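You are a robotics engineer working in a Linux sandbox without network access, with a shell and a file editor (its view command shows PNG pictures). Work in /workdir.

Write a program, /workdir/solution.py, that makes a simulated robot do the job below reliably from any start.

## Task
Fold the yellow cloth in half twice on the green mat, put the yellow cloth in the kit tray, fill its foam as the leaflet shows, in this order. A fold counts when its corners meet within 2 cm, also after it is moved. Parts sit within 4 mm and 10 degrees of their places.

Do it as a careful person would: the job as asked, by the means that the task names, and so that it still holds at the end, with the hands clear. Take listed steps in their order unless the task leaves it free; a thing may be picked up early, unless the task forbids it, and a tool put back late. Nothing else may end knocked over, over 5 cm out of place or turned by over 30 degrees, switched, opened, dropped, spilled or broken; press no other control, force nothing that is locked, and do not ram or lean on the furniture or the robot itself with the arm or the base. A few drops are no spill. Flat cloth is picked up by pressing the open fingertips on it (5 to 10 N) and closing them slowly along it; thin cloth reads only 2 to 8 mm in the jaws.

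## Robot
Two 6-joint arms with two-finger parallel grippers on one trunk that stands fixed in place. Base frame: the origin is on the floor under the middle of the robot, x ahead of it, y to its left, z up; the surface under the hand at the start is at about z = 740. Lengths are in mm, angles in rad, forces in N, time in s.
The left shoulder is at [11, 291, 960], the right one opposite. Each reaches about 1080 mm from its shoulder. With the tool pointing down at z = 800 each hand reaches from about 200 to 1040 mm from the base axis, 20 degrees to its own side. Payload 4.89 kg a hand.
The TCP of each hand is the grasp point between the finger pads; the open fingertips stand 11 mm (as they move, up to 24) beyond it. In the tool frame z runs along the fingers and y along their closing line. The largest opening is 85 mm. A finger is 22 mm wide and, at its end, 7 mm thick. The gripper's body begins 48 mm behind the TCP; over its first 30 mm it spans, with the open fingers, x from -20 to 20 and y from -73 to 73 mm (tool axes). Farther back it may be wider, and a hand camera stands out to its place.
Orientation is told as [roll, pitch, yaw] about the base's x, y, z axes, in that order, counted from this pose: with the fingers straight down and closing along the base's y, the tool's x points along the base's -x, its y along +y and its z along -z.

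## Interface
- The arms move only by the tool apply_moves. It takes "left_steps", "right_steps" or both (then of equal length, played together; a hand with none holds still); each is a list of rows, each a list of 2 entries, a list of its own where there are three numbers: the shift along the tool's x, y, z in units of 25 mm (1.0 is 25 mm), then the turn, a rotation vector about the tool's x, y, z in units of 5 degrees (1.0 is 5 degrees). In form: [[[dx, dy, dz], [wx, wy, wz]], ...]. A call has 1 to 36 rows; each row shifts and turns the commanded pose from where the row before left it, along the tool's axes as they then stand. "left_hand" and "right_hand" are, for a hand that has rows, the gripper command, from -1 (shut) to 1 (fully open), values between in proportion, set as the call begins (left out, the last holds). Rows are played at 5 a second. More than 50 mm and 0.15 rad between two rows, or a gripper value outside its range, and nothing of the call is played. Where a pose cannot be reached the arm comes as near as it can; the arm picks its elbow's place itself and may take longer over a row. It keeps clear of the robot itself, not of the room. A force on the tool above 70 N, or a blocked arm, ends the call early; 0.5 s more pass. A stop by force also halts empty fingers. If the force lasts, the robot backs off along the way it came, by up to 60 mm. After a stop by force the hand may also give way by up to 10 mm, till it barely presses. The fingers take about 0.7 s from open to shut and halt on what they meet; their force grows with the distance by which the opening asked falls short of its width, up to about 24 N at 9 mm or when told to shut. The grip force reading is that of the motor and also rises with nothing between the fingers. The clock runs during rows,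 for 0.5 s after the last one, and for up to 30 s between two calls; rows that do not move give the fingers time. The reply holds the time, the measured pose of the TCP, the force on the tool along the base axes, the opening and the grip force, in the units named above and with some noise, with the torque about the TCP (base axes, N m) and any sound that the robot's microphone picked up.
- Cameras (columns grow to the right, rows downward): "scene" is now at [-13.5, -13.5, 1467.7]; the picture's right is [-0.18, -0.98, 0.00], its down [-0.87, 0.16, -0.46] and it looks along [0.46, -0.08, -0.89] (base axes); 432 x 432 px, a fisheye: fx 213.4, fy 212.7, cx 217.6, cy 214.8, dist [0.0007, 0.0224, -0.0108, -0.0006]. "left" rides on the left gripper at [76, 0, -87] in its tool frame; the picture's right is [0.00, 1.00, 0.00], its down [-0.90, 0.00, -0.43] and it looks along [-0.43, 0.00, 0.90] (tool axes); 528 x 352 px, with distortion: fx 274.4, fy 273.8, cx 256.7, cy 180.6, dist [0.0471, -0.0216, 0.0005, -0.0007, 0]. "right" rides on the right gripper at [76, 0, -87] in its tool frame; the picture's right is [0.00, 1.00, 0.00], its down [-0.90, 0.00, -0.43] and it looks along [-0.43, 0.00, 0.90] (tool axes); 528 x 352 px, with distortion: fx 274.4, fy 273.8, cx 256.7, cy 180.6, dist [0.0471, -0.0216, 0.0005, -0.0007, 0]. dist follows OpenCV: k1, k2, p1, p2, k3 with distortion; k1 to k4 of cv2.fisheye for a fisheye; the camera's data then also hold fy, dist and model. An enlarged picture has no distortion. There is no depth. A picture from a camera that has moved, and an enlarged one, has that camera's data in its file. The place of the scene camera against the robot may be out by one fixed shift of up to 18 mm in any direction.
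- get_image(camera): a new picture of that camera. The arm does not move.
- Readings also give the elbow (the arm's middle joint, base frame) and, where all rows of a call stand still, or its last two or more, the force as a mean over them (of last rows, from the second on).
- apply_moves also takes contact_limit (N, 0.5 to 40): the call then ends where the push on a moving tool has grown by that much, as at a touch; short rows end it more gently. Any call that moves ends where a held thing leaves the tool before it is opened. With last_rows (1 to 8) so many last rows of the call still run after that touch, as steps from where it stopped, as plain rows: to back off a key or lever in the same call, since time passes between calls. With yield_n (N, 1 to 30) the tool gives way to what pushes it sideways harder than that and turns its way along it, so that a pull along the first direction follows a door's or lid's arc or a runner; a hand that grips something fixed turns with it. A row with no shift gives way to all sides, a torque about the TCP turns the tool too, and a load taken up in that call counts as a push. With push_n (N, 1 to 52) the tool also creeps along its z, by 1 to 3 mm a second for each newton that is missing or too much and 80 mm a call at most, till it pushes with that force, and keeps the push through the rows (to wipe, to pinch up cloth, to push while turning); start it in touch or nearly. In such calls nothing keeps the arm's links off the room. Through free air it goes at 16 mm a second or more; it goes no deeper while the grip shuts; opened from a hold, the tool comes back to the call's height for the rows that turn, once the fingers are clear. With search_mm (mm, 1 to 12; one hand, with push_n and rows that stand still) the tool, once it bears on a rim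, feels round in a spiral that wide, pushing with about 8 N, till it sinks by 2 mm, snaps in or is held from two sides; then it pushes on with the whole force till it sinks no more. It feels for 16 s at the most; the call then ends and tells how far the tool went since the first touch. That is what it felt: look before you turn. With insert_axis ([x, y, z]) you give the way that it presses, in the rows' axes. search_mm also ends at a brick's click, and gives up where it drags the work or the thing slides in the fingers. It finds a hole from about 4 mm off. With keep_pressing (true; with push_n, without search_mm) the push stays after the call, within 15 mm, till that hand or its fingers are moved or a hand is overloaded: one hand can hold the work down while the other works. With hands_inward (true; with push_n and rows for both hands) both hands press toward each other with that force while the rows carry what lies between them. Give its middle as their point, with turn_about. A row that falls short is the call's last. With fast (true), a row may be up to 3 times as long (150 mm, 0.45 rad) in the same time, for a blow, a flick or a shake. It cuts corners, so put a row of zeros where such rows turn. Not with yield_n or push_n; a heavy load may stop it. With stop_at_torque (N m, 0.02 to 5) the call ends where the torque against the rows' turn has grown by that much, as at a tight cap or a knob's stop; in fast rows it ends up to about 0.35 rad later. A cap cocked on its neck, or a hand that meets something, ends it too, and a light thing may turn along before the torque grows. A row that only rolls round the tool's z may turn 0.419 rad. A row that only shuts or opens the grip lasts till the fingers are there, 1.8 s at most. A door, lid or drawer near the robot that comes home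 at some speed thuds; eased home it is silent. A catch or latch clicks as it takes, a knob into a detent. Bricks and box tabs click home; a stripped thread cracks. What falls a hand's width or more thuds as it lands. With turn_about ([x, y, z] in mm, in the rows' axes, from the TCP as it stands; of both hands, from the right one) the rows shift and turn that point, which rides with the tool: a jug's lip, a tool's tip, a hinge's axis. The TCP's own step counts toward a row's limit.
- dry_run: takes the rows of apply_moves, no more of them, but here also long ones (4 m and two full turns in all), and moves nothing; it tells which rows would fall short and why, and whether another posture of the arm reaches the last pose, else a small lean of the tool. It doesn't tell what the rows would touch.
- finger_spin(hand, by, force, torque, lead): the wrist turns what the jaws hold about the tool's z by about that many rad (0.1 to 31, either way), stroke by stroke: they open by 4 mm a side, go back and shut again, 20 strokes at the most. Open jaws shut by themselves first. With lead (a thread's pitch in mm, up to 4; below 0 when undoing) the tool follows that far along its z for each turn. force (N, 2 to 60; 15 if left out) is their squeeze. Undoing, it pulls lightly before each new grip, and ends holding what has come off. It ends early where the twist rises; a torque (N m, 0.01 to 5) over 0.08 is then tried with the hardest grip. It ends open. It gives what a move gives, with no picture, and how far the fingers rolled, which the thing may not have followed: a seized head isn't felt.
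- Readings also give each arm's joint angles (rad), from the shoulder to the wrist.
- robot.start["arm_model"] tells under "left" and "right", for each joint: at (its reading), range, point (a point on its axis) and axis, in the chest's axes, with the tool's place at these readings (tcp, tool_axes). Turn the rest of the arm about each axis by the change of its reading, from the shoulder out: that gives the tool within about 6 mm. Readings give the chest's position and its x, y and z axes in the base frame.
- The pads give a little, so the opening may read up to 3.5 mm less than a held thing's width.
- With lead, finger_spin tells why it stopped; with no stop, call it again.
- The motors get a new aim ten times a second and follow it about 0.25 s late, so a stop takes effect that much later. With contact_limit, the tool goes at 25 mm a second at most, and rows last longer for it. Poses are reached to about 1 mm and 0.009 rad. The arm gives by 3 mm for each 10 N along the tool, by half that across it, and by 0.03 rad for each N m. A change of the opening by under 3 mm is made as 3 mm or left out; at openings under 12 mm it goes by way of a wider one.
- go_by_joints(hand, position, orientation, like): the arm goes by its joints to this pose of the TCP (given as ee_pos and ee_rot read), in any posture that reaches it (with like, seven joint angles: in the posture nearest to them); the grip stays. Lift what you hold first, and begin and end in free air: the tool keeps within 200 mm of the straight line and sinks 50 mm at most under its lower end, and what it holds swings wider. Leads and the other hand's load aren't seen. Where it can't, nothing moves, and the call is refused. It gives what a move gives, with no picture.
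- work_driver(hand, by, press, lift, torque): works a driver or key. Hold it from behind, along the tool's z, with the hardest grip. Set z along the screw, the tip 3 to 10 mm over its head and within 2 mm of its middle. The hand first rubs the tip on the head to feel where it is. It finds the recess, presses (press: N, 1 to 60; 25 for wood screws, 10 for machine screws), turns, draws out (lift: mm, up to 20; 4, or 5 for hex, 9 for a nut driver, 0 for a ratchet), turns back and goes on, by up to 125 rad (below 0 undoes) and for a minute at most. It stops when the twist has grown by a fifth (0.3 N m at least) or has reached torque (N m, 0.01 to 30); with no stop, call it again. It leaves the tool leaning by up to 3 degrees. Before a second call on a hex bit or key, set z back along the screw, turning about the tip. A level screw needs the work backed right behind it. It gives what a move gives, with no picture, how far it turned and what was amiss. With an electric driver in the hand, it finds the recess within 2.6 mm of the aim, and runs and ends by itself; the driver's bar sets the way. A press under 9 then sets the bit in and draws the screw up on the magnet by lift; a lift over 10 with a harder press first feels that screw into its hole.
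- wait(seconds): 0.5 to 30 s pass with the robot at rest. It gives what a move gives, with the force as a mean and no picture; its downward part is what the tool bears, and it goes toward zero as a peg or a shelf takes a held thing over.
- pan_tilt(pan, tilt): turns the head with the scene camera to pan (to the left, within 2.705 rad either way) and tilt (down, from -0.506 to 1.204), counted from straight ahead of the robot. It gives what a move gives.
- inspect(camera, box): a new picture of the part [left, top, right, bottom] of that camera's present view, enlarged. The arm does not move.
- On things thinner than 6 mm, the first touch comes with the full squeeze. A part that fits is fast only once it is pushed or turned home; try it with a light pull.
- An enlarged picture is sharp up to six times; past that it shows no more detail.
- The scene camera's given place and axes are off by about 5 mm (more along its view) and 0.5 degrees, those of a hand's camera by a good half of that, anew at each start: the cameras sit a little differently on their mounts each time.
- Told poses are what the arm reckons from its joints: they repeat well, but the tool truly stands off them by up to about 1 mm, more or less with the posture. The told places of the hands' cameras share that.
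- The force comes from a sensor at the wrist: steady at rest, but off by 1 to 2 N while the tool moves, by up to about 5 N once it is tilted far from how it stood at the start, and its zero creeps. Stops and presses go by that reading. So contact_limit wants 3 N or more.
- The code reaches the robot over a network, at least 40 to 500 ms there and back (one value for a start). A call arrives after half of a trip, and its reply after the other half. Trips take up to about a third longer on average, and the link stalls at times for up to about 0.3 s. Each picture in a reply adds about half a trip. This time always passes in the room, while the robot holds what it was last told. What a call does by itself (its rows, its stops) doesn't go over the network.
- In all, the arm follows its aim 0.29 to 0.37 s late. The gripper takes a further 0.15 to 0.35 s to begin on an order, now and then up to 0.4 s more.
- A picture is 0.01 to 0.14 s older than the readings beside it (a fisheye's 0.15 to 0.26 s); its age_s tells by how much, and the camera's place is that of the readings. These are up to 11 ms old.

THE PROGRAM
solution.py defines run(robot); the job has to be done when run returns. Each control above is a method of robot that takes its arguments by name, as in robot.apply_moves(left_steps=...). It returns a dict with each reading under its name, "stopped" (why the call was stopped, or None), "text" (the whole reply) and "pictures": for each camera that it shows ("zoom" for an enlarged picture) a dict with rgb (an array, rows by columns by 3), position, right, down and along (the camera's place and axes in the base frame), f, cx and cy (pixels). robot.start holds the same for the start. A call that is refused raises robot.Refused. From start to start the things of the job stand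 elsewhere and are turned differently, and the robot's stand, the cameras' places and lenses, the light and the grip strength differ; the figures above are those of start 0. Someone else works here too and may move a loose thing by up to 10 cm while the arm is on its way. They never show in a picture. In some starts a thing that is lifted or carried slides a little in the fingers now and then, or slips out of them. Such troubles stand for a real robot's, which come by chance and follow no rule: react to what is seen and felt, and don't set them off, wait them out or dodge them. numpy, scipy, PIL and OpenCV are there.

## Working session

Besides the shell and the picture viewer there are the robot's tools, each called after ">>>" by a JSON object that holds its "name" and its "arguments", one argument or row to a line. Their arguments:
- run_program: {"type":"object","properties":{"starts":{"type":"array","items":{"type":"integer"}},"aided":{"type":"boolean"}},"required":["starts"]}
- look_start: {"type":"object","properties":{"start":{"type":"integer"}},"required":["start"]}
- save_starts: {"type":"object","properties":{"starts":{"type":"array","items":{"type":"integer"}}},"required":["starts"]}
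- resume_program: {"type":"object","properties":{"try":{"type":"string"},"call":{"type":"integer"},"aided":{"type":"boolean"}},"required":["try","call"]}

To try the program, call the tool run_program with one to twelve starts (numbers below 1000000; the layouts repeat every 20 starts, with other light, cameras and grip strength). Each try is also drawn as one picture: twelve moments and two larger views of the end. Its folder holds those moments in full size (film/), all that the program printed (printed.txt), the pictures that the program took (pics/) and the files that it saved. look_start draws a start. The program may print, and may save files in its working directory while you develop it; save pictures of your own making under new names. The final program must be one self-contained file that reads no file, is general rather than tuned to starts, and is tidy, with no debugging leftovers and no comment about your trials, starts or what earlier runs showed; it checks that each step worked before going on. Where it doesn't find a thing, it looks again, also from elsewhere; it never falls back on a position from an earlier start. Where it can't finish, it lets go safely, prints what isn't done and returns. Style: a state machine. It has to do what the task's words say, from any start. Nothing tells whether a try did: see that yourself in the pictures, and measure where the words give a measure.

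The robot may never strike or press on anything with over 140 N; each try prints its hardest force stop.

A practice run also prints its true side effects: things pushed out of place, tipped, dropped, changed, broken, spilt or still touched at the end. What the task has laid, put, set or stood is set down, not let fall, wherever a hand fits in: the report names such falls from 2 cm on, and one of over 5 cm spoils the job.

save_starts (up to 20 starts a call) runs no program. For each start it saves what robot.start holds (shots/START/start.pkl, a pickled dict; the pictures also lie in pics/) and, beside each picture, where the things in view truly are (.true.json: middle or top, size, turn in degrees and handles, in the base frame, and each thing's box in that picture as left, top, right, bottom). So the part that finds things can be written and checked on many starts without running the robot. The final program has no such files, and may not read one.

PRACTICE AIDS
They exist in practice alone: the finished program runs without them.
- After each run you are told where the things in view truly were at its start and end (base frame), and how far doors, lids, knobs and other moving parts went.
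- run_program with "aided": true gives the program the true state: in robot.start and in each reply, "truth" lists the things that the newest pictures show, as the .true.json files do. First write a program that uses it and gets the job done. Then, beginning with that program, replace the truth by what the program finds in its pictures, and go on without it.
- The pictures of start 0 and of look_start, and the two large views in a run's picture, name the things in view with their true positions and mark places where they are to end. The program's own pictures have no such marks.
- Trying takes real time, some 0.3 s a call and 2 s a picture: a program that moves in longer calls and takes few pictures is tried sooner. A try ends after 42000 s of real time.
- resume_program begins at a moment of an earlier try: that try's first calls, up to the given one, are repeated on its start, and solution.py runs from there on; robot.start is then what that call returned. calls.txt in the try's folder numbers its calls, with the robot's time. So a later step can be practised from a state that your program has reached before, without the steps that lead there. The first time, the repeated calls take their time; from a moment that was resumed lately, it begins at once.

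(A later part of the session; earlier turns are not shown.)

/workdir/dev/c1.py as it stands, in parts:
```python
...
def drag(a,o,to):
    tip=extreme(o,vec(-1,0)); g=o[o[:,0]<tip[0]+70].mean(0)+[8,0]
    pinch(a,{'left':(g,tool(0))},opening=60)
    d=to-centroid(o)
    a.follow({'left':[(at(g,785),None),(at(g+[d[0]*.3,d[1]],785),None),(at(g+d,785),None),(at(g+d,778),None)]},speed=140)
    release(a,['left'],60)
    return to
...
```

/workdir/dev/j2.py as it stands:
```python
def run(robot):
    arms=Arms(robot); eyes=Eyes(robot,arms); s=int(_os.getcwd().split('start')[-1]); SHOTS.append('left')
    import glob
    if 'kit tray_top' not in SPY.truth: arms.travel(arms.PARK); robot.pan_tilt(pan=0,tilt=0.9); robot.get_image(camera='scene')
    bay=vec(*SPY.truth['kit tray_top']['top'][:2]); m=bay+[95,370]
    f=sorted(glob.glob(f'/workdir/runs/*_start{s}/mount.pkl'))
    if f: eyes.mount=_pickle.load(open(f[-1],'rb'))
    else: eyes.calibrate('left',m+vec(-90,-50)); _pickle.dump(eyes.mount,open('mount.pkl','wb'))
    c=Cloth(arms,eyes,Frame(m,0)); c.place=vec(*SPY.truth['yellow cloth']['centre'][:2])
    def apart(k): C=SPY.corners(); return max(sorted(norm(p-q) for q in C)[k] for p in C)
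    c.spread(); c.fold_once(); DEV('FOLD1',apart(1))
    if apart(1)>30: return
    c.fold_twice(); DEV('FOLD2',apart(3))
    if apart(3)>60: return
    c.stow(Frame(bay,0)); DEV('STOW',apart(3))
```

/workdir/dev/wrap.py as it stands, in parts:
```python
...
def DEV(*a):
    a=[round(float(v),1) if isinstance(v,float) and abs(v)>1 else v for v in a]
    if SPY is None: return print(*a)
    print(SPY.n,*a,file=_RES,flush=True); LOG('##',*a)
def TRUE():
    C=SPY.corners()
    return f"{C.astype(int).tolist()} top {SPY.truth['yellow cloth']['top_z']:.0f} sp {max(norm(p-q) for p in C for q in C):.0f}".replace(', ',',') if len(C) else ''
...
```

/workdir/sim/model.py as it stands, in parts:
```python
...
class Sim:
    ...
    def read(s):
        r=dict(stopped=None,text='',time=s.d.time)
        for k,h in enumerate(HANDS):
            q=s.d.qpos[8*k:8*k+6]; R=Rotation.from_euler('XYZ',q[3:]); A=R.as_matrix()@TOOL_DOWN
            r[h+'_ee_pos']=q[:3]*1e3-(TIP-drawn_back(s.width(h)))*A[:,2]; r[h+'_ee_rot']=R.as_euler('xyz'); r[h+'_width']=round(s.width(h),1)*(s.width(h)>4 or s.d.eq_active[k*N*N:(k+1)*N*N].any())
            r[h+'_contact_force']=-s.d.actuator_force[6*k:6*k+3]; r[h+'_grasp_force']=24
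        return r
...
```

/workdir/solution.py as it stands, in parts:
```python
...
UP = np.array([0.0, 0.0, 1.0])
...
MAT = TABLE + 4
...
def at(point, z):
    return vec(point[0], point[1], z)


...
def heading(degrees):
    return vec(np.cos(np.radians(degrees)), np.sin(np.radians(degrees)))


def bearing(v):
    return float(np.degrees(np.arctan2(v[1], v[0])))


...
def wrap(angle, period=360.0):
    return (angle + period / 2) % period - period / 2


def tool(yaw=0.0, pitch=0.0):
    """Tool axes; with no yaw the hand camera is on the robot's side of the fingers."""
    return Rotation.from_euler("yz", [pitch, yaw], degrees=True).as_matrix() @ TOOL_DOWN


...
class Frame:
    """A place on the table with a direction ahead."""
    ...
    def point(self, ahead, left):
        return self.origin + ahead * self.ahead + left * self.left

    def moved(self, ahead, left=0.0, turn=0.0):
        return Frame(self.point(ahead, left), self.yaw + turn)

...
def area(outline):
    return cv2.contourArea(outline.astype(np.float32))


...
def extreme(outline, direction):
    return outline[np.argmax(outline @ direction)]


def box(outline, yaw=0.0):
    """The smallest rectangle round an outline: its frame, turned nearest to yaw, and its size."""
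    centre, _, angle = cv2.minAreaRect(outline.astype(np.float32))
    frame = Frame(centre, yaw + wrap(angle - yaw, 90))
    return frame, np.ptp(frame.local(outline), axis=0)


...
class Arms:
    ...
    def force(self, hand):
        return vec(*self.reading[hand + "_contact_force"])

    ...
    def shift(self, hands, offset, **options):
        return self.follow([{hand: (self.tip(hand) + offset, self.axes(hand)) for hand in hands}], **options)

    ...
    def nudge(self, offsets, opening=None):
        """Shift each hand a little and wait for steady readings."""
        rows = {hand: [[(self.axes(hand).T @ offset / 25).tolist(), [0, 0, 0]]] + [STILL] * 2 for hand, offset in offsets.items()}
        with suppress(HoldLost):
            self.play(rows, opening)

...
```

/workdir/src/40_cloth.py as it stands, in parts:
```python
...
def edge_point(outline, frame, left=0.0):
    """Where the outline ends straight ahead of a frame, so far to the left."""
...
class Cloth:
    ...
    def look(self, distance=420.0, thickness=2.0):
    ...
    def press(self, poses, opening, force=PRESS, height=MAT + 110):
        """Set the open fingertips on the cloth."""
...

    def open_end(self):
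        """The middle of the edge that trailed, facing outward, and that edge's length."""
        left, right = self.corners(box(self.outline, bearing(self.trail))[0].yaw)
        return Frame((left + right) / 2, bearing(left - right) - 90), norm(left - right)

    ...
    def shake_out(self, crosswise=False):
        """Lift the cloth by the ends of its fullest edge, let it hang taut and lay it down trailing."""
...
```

View /workdir/view/m.png

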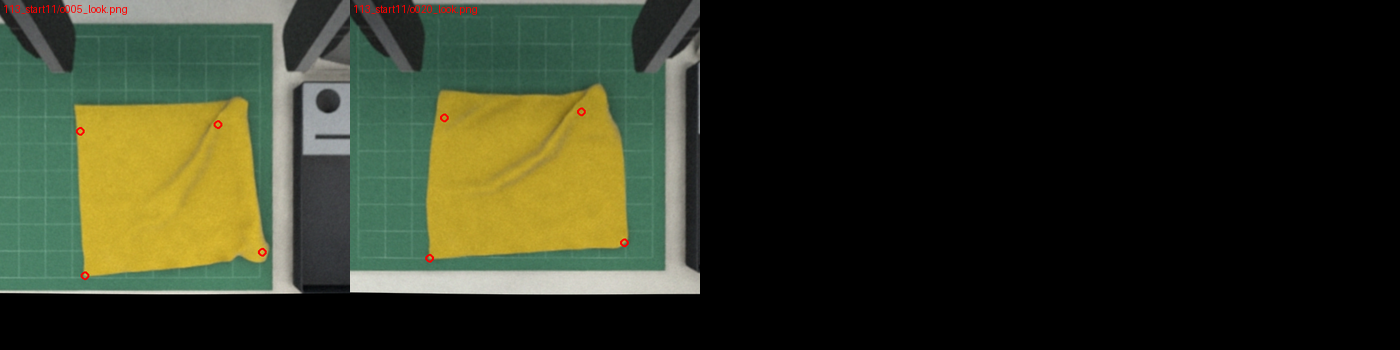

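```bash
cd /workdir; python3 - <<'E'
s=open('src/40_cloth.py').read()
s=s.replace('''    def open_end(self):''','''    def drag(self, spots, way, distance, opening=30):
        """Draw the cloth along under pressed fingertips; what is tucked under on the trailing side rolls out."""
        self.press({hand: (at(spot, MAT + 3), tool(wrap(bearing(way), 180))) for hand, spot in spots.items()}, opening, 6)
        with suppress(HoldLost):
            self.arms.shift(spots, at(distance * way, 0), speed=70, push_n=7)
        DEV("  dragged", [self.arms.force(h) for h in spots], TRUE())
        self.arms.nudge(dict.fromkeys(spots, 30 * UP), opening + 4)
        self.place = self.place + distance * way

    def open_end(self):''')
open('src/40_cloth.py','w').write(s)
s=open('dev/j2.py').read(); s=s[:s.index('    def apart')]
open('dev/j3.py','w').write(s+'''    c.look(); c.shake_out(); c.look()
    if area(c.outline)<42000: c.shake_out(); c.look()
    yaw=box(c.outline)[0].yaw; K=Frame(extreme(c.outline,heading(yaw+135)),yaw)
    if s<20: c.drag({'left':K.point(25,-25)},heading(yaw+135),180); c.look()
    else:
        B=K.moved(100,0,180); c.drag({'left':K.point(18,-32),'right':edge_point(c.outline,B,200)+18*K.ahead},-K.ahead,125); c.look()
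        f=box(c.outline,90)[0]; c.drag({'left':edge_point(c.outline,f,-15)-18*f.ahead},f.ahead,120,78); c.look()
''')
E
cat src/*.py dev/j3.py dev/wrap.py > solution.py
cat > dev/looks.py <<'E'
import cv2,glob,sys,numpy as np
n=sys.argv[1]; first=int(sys.argv[2]); cols=int(sys.argv[3]); w=int(sys.argv[4]); per=int(sys.argv[5]) if len(sys.argv)>5 else 1; R=[]
for d in sorted(glob.glob(f'/workdir/runs/{n}_*'),key=lambda d:(int(d.split('start')[1])%20,d)):
    if len(sys.argv)>6 and d.split('start')[1] not in sys.argv[6].split(','): continue
    F=sorted(glob.glob(d+'/o*look.png'))[first:][:cols]; I=[cv2.resize(cv2.imread(f)[70:450,70:450],(w,w),interpolation=cv2.INTER_AREA) for f in F] or [np.zeros((w,w,3),np.uint8)]
    cv2.putText(I[0],d.split('start')[1],(3,15),0,.6,(255,255,255),2); R.append(np.hstack(I+[I[0]*0]*(cols-len(I))))
R+=[R[0]*0]*(-len(R)%per); cv2.imwrite('/workdir/view/m.png',np.vstack([np.hstack(R[i:i+per]) for i in range(0,len(R),per)]))
E
```

```text
(no output)
```

>>> {"name": "run_program", "arguments": {
  "starts": [7,27,11,31,13,33,8,28,12,32],
  "aided": true
}}

```text
start 7: the program ran to its end; ended at 113 s after 59 calls; force stops 0; side effects: none; picture: runs/114_start7/film.png
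truly, at the start (base frame, mm): yellow cloth middle [765.0, 146.0, 757.0], its own corners [[730.0, 194.0, 753.0], [685.0, 139.0, 745.0], [878.0, 97.0, 745.0], [870.0, 256.0, 746.0]], 40% lying open; green mat top [775.0, 130.0, 744.0], turned 90.0 degrees; kit tray top [680.0, -240.0, 744.0], turned -90.0 degrees; blue spray bottle middle [670.0, -499.0, 789.0], turned -94.0 degrees; red primer bottle middle [824.0, -427.0, 774.0], turned 78.0 degrees; green wax tube middle [504.0, -442.0, 780.0], turned 160.0 degrees; pocket squeegee middle [609.0, -395.0, 789.0], turned -90.0 degrees; felt block middle [756.0, -433.0, 770.0], turned 24.0 degrees; kit tray middle [730.0, -240.0, 755.0], turned -90.0 degrees
truly, at the end (base frame, mm): yellow cloth middle [611.0, 131.0, 749.0], its own corners [[458.0, 281.0, 741.0], [499.0, -3.0, 741.0], [727.0, 47.0, 749.0], [751.0, 239.0, 745.0]], 80% lying open; green mat top [775.0, 130.0, 744.0], turned 90.0 degrees; kit tray top [680.0, -240.0, 744.0], turned -90.0 degrees; blue spray bottle middle [670.0, -499.0, 789.0], turned -94.0 degrees; red primer bottle middle [824.0, -427.0, 774.0], turned 78.0 degrees; green wax tube middle [504.0, -442.0, 780.0], turned 160.0 degrees; pocket squeegee middle [609.0, -395.0, 789.0], turned -90.0 degrees; felt block middle [756.0, -433.0, 770.0], turned 24.0 degrees; kit tray middle [730.0, -240.0, 755.0], turned -90.0 degrees

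start 27: the program ran to its end; ended at 151 s after 83 calls; force stops 0; side effects: none; picture: runs/114_start27/film.png
truly, at the start (base frame, mm): yellow cloth middle [765.0, 146.0, 757.0], its own corners [[730.0, 194.0, 753.0], [685.0, 139.0, 745.0], [878.0, 97.0, 745.0], [870.0, 256.0, 746.0]], 40% lying open; green mat top [775.0, 130.0, 744.0], turned 90.0 degrees; kit tray top [680.0, -240.0, 744.0], turned -90.0 degrees; blue spray bottle middle [670.0, -499.0, 789.0], turned -94.0 degrees; red primer bottle middle [824.0, -427.0, 774.0], turned 78.0 degrees; green wax tube middle [504.0, -442.0, 780.0], turned 160.0 degrees; pocket squeegee middle [609.0, -395.0, 789.0], turned -90.0 degrees; felt block middle [756.0, -433.0, 770.0], turned 24.0 degrees; kit tray middle [730.0, -240.0, 755.0], turned -90.0 degrees
truly, at the end (base frame, mm): yellow cloth middle [607.0, 125.0, 744.0], its own corners [[442.0, 252.0, 741.0], [492.0, -28.0, 741.0], [768.0, 3.0, 752.0], [731.0, 287.0, 745.0]], 97% lying open; green mat top [775.0, 130.0, 744.0], turned 90.0 degrees; kit tray top [680.0, -240.0, 744.0], turned -90.0 degrees; blue spray bottle middle [670.0, -499.0, 789.0], turned -94.0 degrees; red primer bottle middle [824.0, -427.0, 774.0], turned 78.0 degrees; green wax tube middle [504.0, -442.0, 780.0], turned 160.0 degrees; pocket squeegee middle [609.0, -395.0, 789.0], turned -90.0 degrees; felt block middle [756.0, -433.0, 770.0], turned 24.0 degrees; kit tray middle [730.0, -240.0, 755.0], turned -90.0 degrees

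start 11: the program ran to its end; ended at 112 s after 65 calls; force stops 0; side effects: none; picture: runs/114_start11/film.png
truly, at the start (base frame, mm): yellow cloth middle [712.0, 268.0, 760.0], its own corners [[697.0, 321.0, 745.0], [642.0, 253.0, 745.0], [825.0, 234.0, 745.0], [802.0, 373.0, 745.0]], 31% lying open; green mat top [725.0, 180.0, 744.0], turned 90.0 degrees; kit tray top [630.0, -190.0, 744.0], turned -90.0 degrees; blue spray bottle middle [753.0, -392.0, 789.0], turned 173.0 degrees; red primer bottle middle [735.0, -325.0, 774.0], turned 180.0 degrees; green wax tube middle [492.0, -222.0, 780.0], turned -61.0 degrees; pocket squeegee middle [559.0, -345.0, 789.0], turned -90.0 degrees; felt block middle [501.0, -461.0, 770.0], turned -5.0 degrees; kit tray middle [680.0, -190.0, 755.0], turned -90.0 degrees
truly, at the end (base frame, mm): yellow cloth middle [652.0, 119.0, 751.0], its own corners [[494.0, 260.0, 741.0], [552.0, -25.0, 745.0], [749.0, 16.0, 748.0], [754.0, 246.0, 745.0]], 76% lying open; green mat top [725.0, 180.0, 744.0], turned 90.0 degrees; kit tray top [630.0, -190.0, 744.0], turned -90.0 degrees; blue spray bottle middle [753.0, -392.0, 789.0], turned 173.0 degrees; red primer bottle middle [735.0, -325.0, 774.0], turned 180.0 degrees; green wax tube middle [492.0, -222.0, 780.0], turned -61.0 degrees; pocket squeegee middle [559.0, -345.0, 789.0], turned -90.0 degrees; felt block middle [501.0, -461.0, 770.0], turned -5.0 degrees; kit tray middle [680.0, -190.0, 755.0], turned -90.0 degrees

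start 31: the program ran to its end; ended at 167 s after 83 calls; force stops 0; side effects: none; picture: runs/114_start31/film.png
truly, at the start (base frame, mm): yellow cloth middle [712.0, 268.0, 760.0], its own corners [[697.0, 321.0, 745.0], [642.0, 253.0, 745.0], [825.0, 234.0, 745.0], [802.0, 373.0, 745.0]], 31% lying open; green mat top [725.0, 180.0, 744.0], turned 90.0 degrees; kit tray top [630.0, -190.0, 744.0], turned -90.0 degrees; blue spray bottle middle [753.0, -392.0, 789.0], turned 173.0 degrees; red primer bottle middle [735.0, -325.0, 774.0], turned 180.0 degrees; green wax tube middle [492.0, -222.0, 780.0], turned -61.0 degrees; pocket squeegee middle [559.0, -345.0, 789.0], turned -90.0 degrees; felt block middle [501.0, -461.0, 770.0], turned -5.0 degrees; kit tray middle [680.0, -190.0, 755.0], turned -90.0 degrees
truly, at the end (base frame, mm): yellow cloth middle [590.0, 193.0, 745.0], its own corners [[452.0, 348.0, 742.0], [440.0, 66.0, 741.0], [725.0, 36.0, 748.0], [744.0, 327.0, 745.0]], 98% lying open; green mat top [725.0, 180.0, 744.0], turned 90.0 degrees; kit tray top [630.0, -190.0, 744.0], turned -90.0 degrees; blue spray bottle middle [753.0, -392.0, 789.0], turned 173.0 degrees; red primer bottle middle [735.0, -325.0, 774.0], turned 180.0 degrees; green wax tube middle [492.0, -222.0, 780.0], turned -61.0 degrees; pocket squeegee middle [559.0, -345.0, 789.0], turned -90.0 degrees; felt block middle [501.0, -461.0, 770.0], turned -5.0 degrees; kit tray middle [680.0, -190.0, 755.0], turned -90.0 degrees

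start 13: the program ran to its end; ended at 80 s after 37 calls; force stops 0; side effects: none; picture: runs/114_start13/film.png
truly, at the start (base frame, mm): yellow cloth middle [730.0, 157.0, 758.0], its own corners [[719.0, 199.0, 748.0], [652.0, 179.0, 745.0], [799.0, 52.0, 746.0], [872.0, 191.0, 746.0]], 34% lying open; kit tray top [630.0, -190.0, 744.0], turned -90.0 degrees; blue spray bottle middle [454.0, -323.0, 789.0], turned 55.0 degrees; red primer bottle middle [794.0, -337.0, 774.0], turned -56.0 degrees; green wax tube middle [622.0, -387.0, 780.0], turned 159.0 degrees; pocket squeegee middle [559.0, -345.0, 789.0], turned -90.0 degrees; felt block middle [703.0, -481.0, 770.0], turned -176.0 degrees; kit tray middle [680.0, -190.0, 755.0], turned -90.0 degrees; cleaning kit leaflet middle [976.0, -302.0, 873.0], turned -92.0 degrees
truly, at the end (base frame, mm): yellow cloth middle [596.0, 179.0, 747.0], its own corners [[434.0, 317.0, 741.0], [490.0, 31.0, 741.0], [717.0, 70.0, 751.0], [670.0, 317.0, 745.0]], 77% lying open; green mat top [725.0, 180.0, 744.0], turned 90.0 degrees; kit tray top [630.0, -190.0, 744.0], turned -90.0 degrees; blue spray bottle middle [454.0, -323.0, 789.0], turned 55.0 degrees; red primer bottle middle [794.0, -337.0, 774.0], turned -56.0 degrees; green wax tube middle [622.0, -387.0, 780.0], turned 159.0 degrees; pocket squeegee middle [559.0, -345.0, 789.0], turned -90.0 degrees; felt block middle [703.0, -481.0, 770.0], turned -176.0 degrees; kit tray middle [680.0, -190.0, 755.0], turned -90.0 degrees

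start 33: the program ran to its end; ended at 138 s after 68 calls; force stops 0; side effects: none; picture: runs/114_start33/film.png
truly, at the start (base frame, mm): yellow cloth middle [730.0, 157.0, 758.0], its own corners [[719.0, 199.0, 748.0], [652.0, 180.0, 745.0], [799.0, 53.0, 746.0], [872.0, 191.0, 746.0]], 34% lying open; kit tray top [630.0, -190.0, 744.0], turned -90.0 degrees; blue spray bottle middle [454.0, -322.0, 789.0], turned 55.0 degrees; red primer bottle middle [794.0, -337.0, 774.0], turned -56.0 degrees; green wax tube middle [622.0, -386.0, 780.0], turned 159.0 degrees; pocket squeegee middle [559.0, -345.0, 789.0], turned -90.0 degrees; felt block middle [703.0, -481.0, 770.0], turned -176.0 degrees; kit tray middle [680.0, -190.0, 755.0], turned -90.0 degrees
truly, at the end (base frame, mm): yellow cloth middle [601.0, 182.0, 745.0], its own corners [[445.0, 320.0, 741.0], [467.0, 28.0, 741.0], [745.0, 49.0, 767.0], [737.0, 335.0, 755.0]], 98% lying open; green mat top [725.0, 180.0, 744.0], turned 90.0 degrees; kit tray top [630.0, -190.0, 744.0], turned -90.0 degrees; blue spray bottle middle [454.0, -322.0, 789.0], turned 55.0 degrees; red primer bottle middle [794.0, -337.0, 774.0], turned -56.0 degrees; green wax tube middle [622.0, -386.0, 780.0], turned 159.0 degrees; pocket squeegee middle [559.0, -345.0, 789.0], turned -90.0 degrees; felt block middle [703.0, -481.0, 770.0], turned -176.0 degrees; kit tray middle [680.0, -190.0, 755.0], turned -90.0 degrees

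start 8: the program ran to its end; ended at 76 s after 39 calls; force stops 0; side effects: none; picture: runs/114_start8/film.png
truly, at the start (base frame, mm): yellow cloth middle [698.0, 249.0, 759.0], its own corners [[672.0, 286.0, 745.0], [611.0, 240.0, 745.0], [788.0, 169.0, 745.0], [808.0, 329.0, 745.0]], 37% lying open; green mat top [725.0, 130.0, 744.0], turned 90.0 degrees; kit tray top [630.0, -240.0, 744.0], turned -90.0 degrees; blue spray bottle middle [698.0, -439.0, 789.0], turned -10.0 degrees; red primer bottle middle [774.0, -457.0, 774.0], turned -23.0 degrees; green wax tube middle [704.0, -530.0, 780.0], turned -162.0 degrees; pocket squeegee middle [559.0, -395.0, 789.0], turned -90.0 degrees; felt block middle [633.0, -402.0, 770.0], turned 83.0 degrees
truly, at the end (base frame, mm): yellow cloth middle [629.0, 95.0, 748.0], its own corners [[480.0, 248.0, 741.0], [501.0, -41.0, 741.0], [771.0, -34.0, 751.0], [754.0, 194.0, 745.0]], 85% lying open; green mat top [725.0, 130.0, 744.0], turned 90.0 degrees; kit tray top [630.0, -240.0, 744.0], turned -90.0 degrees; blue spray bottle middle [698.0, -439.0, 789.0], turned -10.0 degrees; red primer bottle middle [774.0, -457.0, 774.0], turned -23.0 degrees; green wax tube middle [704.0, -530.0, 780.0], turned -162.0 degrees; pocket squeegee middle [559.0, -395.0, 789.0], turned -90.0 degrees; felt block middle [633.0, -402.0, 770.0], turned 83.0 degrees; kit tray middle [680.0, -240.0, 755.0], turned -90.0 degrees

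start 28: the program ran to its end; ended at 127 s after 67 calls; force stops 0; side effects: none; picture: runs/114_start28/film.png
truly, at the start (base frame, mm): yellow cloth middle [698.0, 249.0, 759.0], its own corners [[672.0, 286.0, 745.0], [611.0, 240.0, 745.0], [788.0, 169.0, 745.0], [808.0, 329.0, 745.0]], 37% lying open; green mat top [725.0, 130.0, 744.0], turned 90.0 degrees; kit tray top [630.0, -240.0, 744.0], turned -90.0 degrees; blue spray bottle middle [698.0, -439.0, 789.0], turned -10.0 degrees; red primer bottle middle [774.0, -457.0, 774.0], turned -23.0 degrees; green wax tube middle [704.0, -530.0, 780.0], turned -162.0 degrees; pocket squeegee middle [559.0, -395.0, 789.0], turned -90.0 degrees; felt block middle [633.0, -402.0, 770.0], turned 83.0 degrees; kit tray middle [680.0, -240.0, 755.0], turned -90.0 degrees
truly, at the end (base frame, mm): yellow cloth middle [567.0, 150.0, 744.0], its own corners [[413.0, 290.0, 745.0], [432.0, 2.0, 741.0], [719.0, 9.0, 745.0], [706.0, 301.0, 745.0]], 99% lying open; green mat top [725.0, 130.0, 744.0], turned 90.0 degrees; kit tray top [630.0, -240.0, 744.0], turned -90.0 degrees; blue spray bottle middle [698.0, -439.0, 789.0], turned -10.0 degrees; red primer bottle middle [774.0, -457.0, 774.0], turned -23.0 degrees; green wax tube middle [704.0, -530.0, 780.0], turned -162.0 degrees; pocket squeegee middle [559.0, -395.0, 789.0], turned -90.0 degrees; felt block middle [633.0, -402.0, 770.0], turned 83.0 degrees; kit tray middle [680.0, -240.0, 755.0], turned -90.0 degrees

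start 12: the program ran to its end; ended at 91 s after 39 calls; force stops 0; side effects: none; picture: runs/114_start12/film.png
truly, at the start (base frame, mm): yellow cloth middle [701.0, 238.0, 763.0], its own corners [[696.0, 281.0, 745.0], [611.0, 266.0, 745.0], [772.0, 154.0, 745.0], [843.0, 282.0, 746.0]], 33% lying open; green mat top [675.0, 180.0, 744.0], turned 90.0 degrees; kit tray top [580.0, -190.0, 744.0], turned -90.0 degrees; blue spray bottle middle [337.0, -281.0, 789.0], turned 79.0 degrees; red primer bottle middle [458.0, -436.0, 774.0], turned 142.0 degrees; green wax tube middle [650.0, -427.0, 780.0], turned 102.0 degrees; pocket squeegee middle [509.0, -345.0, 789.0], turned -90.0 degrees; felt block middle [695.0, -379.0, 770.0], turned -166.0 degrees; kit tray middle [630.0, -190.0, 755.0], turned -90.0 degrees
truly, at the end (base frame, mm): yellow cloth middle [548.0, 177.0, 751.0], its own corners [[385.0, 305.0, 741.0], [454.0, 184.0, 745.0], [655.0, 123.0, 749.0], [679.0, 278.0, 745.0]], 60% lying open; green mat top [675.0, 180.0, 744.0], turned 90.0 degrees; kit tray top [580.0, -190.0, 744.0], turned -90.0 degrees; blue spray bottle middle [337.0, -281.0, 789.0], turned 79.0 degrees; red primer bottle middle [458.0, -436.0, 774.0], turned 142.0 degrees; green wax tube middle [650.0, -427.0, 780.0], turned 102.0 degrees; pocket squeegee middle [509.0, -345.0, 789.0], turned -90.0 degrees; felt block middle [695.0, -379.0, 770.0], turned -166.0 degrees; kit tray middle [630.0, -190.0, 755.0], turned -90.0 degrees; cleaning kit leaflet middle [902.0, -343.0, 873.0], turned -91.0 degrees

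start 32: the program ran to its end; ended at 131 s after 62 calls; force stops 0; side effects: none; picture: runs/114_start32/film.png
truly, at the start (base frame, mm): yellow cloth middle [701.0, 238.0, 763.0], its own corners [[696.0, 281.0, 745.0], [611.0, 266.0, 745.0], [772.0, 154.0, 745.0], [843.0, 282.0, 746.0]], 33% lying open; green mat top [675.0, 180.0, 744.0], turned 90.0 degrees; kit tray top [580.0, -190.0, 744.0], turned -90.0 degrees; blue spray bottle middle [337.0, -281.0, 789.0], turned 79.0 degrees; red primer bottle middle [458.0, -436.0, 774.0], turned 142.0 degrees; green wax tube middle [650.0, -427.0, 780.0], turned 102.0 degrees; pocket squeegee middle [509.0, -345.0, 789.0], turned -90.0 degrees; felt block middle [695.0, -379.0, 770.0], turned -166.0 degrees; kit tray middle [630.0, -190.0, 755.0], turned -90.0 degrees; cleaning kit leaflet middle [902.0, -343.0, 873.0], turned -91.0 degrees
truly, at the end (base frame, mm): yellow cloth middle [550.0, 179.0, 745.0], its own corners [[395.0, 321.0, 741.0], [414.0, 29.0, 741.0], [695.0, 54.0, 759.0], [691.0, 327.0, 745.0]], 98% lying open; green mat top [675.0, 180.0, 744.0], turned 90.0 degrees; kit tray top [580.0, -190.0, 744.0], turned -90.0 degrees; blue spray bottle middle [337.0, -281.0, 789.0], turned 79.0 degrees; red primer bottle middle [458.0, -436.0, 774.0], turned 142.0 degrees; green wax tube middle [650.0, -427.0, 780.0], turned 102.0 degrees; pocket squeegee middle [509.0, -345.0, 789.0], turned -90.0 degrees; felt block middle [695.0, -379.0, 770.0], turned -166.0 degrees; kit tray middle [630.0, -190.0, 755.0], turned -90.0 degrees; cleaning kit leaflet middle [902.0, -343.0, 873.0], turned -91.0 degrees
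```

```bash
cd /workdir; for d in runs/114_*; do echo $d $(tail -1 $d/res.txt | cut -c1-130); done; python3 dev/looks.py 114 -3 3 250 2
```

```text
runs/114_start11 65 look 66564 [270. 298.] 8.8 [[494,260,741],[552,-25,745],[749,16,748],[754,246,745]] top 789 sp 353
runs/114_start12 39 look 51300 [303. 231.] -5.7 [[385,305,741],[454,184,745],[655,123,749],[679,278,745]] top 791 sp 326
runs/114_start13 37 look 67153 [263. 293.] 6.7 [[434,317,741],[490,31,741],[717,70,751],[670,317,745]] top 781 sp 376
runs/114_start27 83 look 85275 [292. 302.] 8.4 [[442,252,741],[492,-28,741],[768,3,752],[731,287,745]] top 757 sp 410
runs/114_start28 67 look 86432 [295. 304.] 2.5 [[413,290,745],[432,2,741],[719,9,745],[706,301,745]] top 754 sp 415
runs/114_start31 83 look 85076 [292. 302.] -2.9 [[452,348,742],[440,66,741],[725,36,748],[744,327,745]] top 750 sp 415
runs/114_start32 62 look 86105 [295. 303.] 2.0 [[395,321,741],[414,29,741],[695,54,759],[691,327,745]] top 759 sp 407
runs/114_start33 68 look 86601 [297. 304.] 3.4 [[445,320,741],[467,28,741],[745,49,767],[737,335,755]] top 768 sp 409
runs/114_start7 59 look 68380 [288. 290.] 2.9 [[458,281,741],[499,-3,741],[727,47,749],[751,239,745]] top 789 sp 357
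runs/114_start8 39 look 73711 [291. 302.] 3.7 [[480,248,741],[501,-41,741],[771,-34,751],[754,194,745]] top 775 sp 405
```

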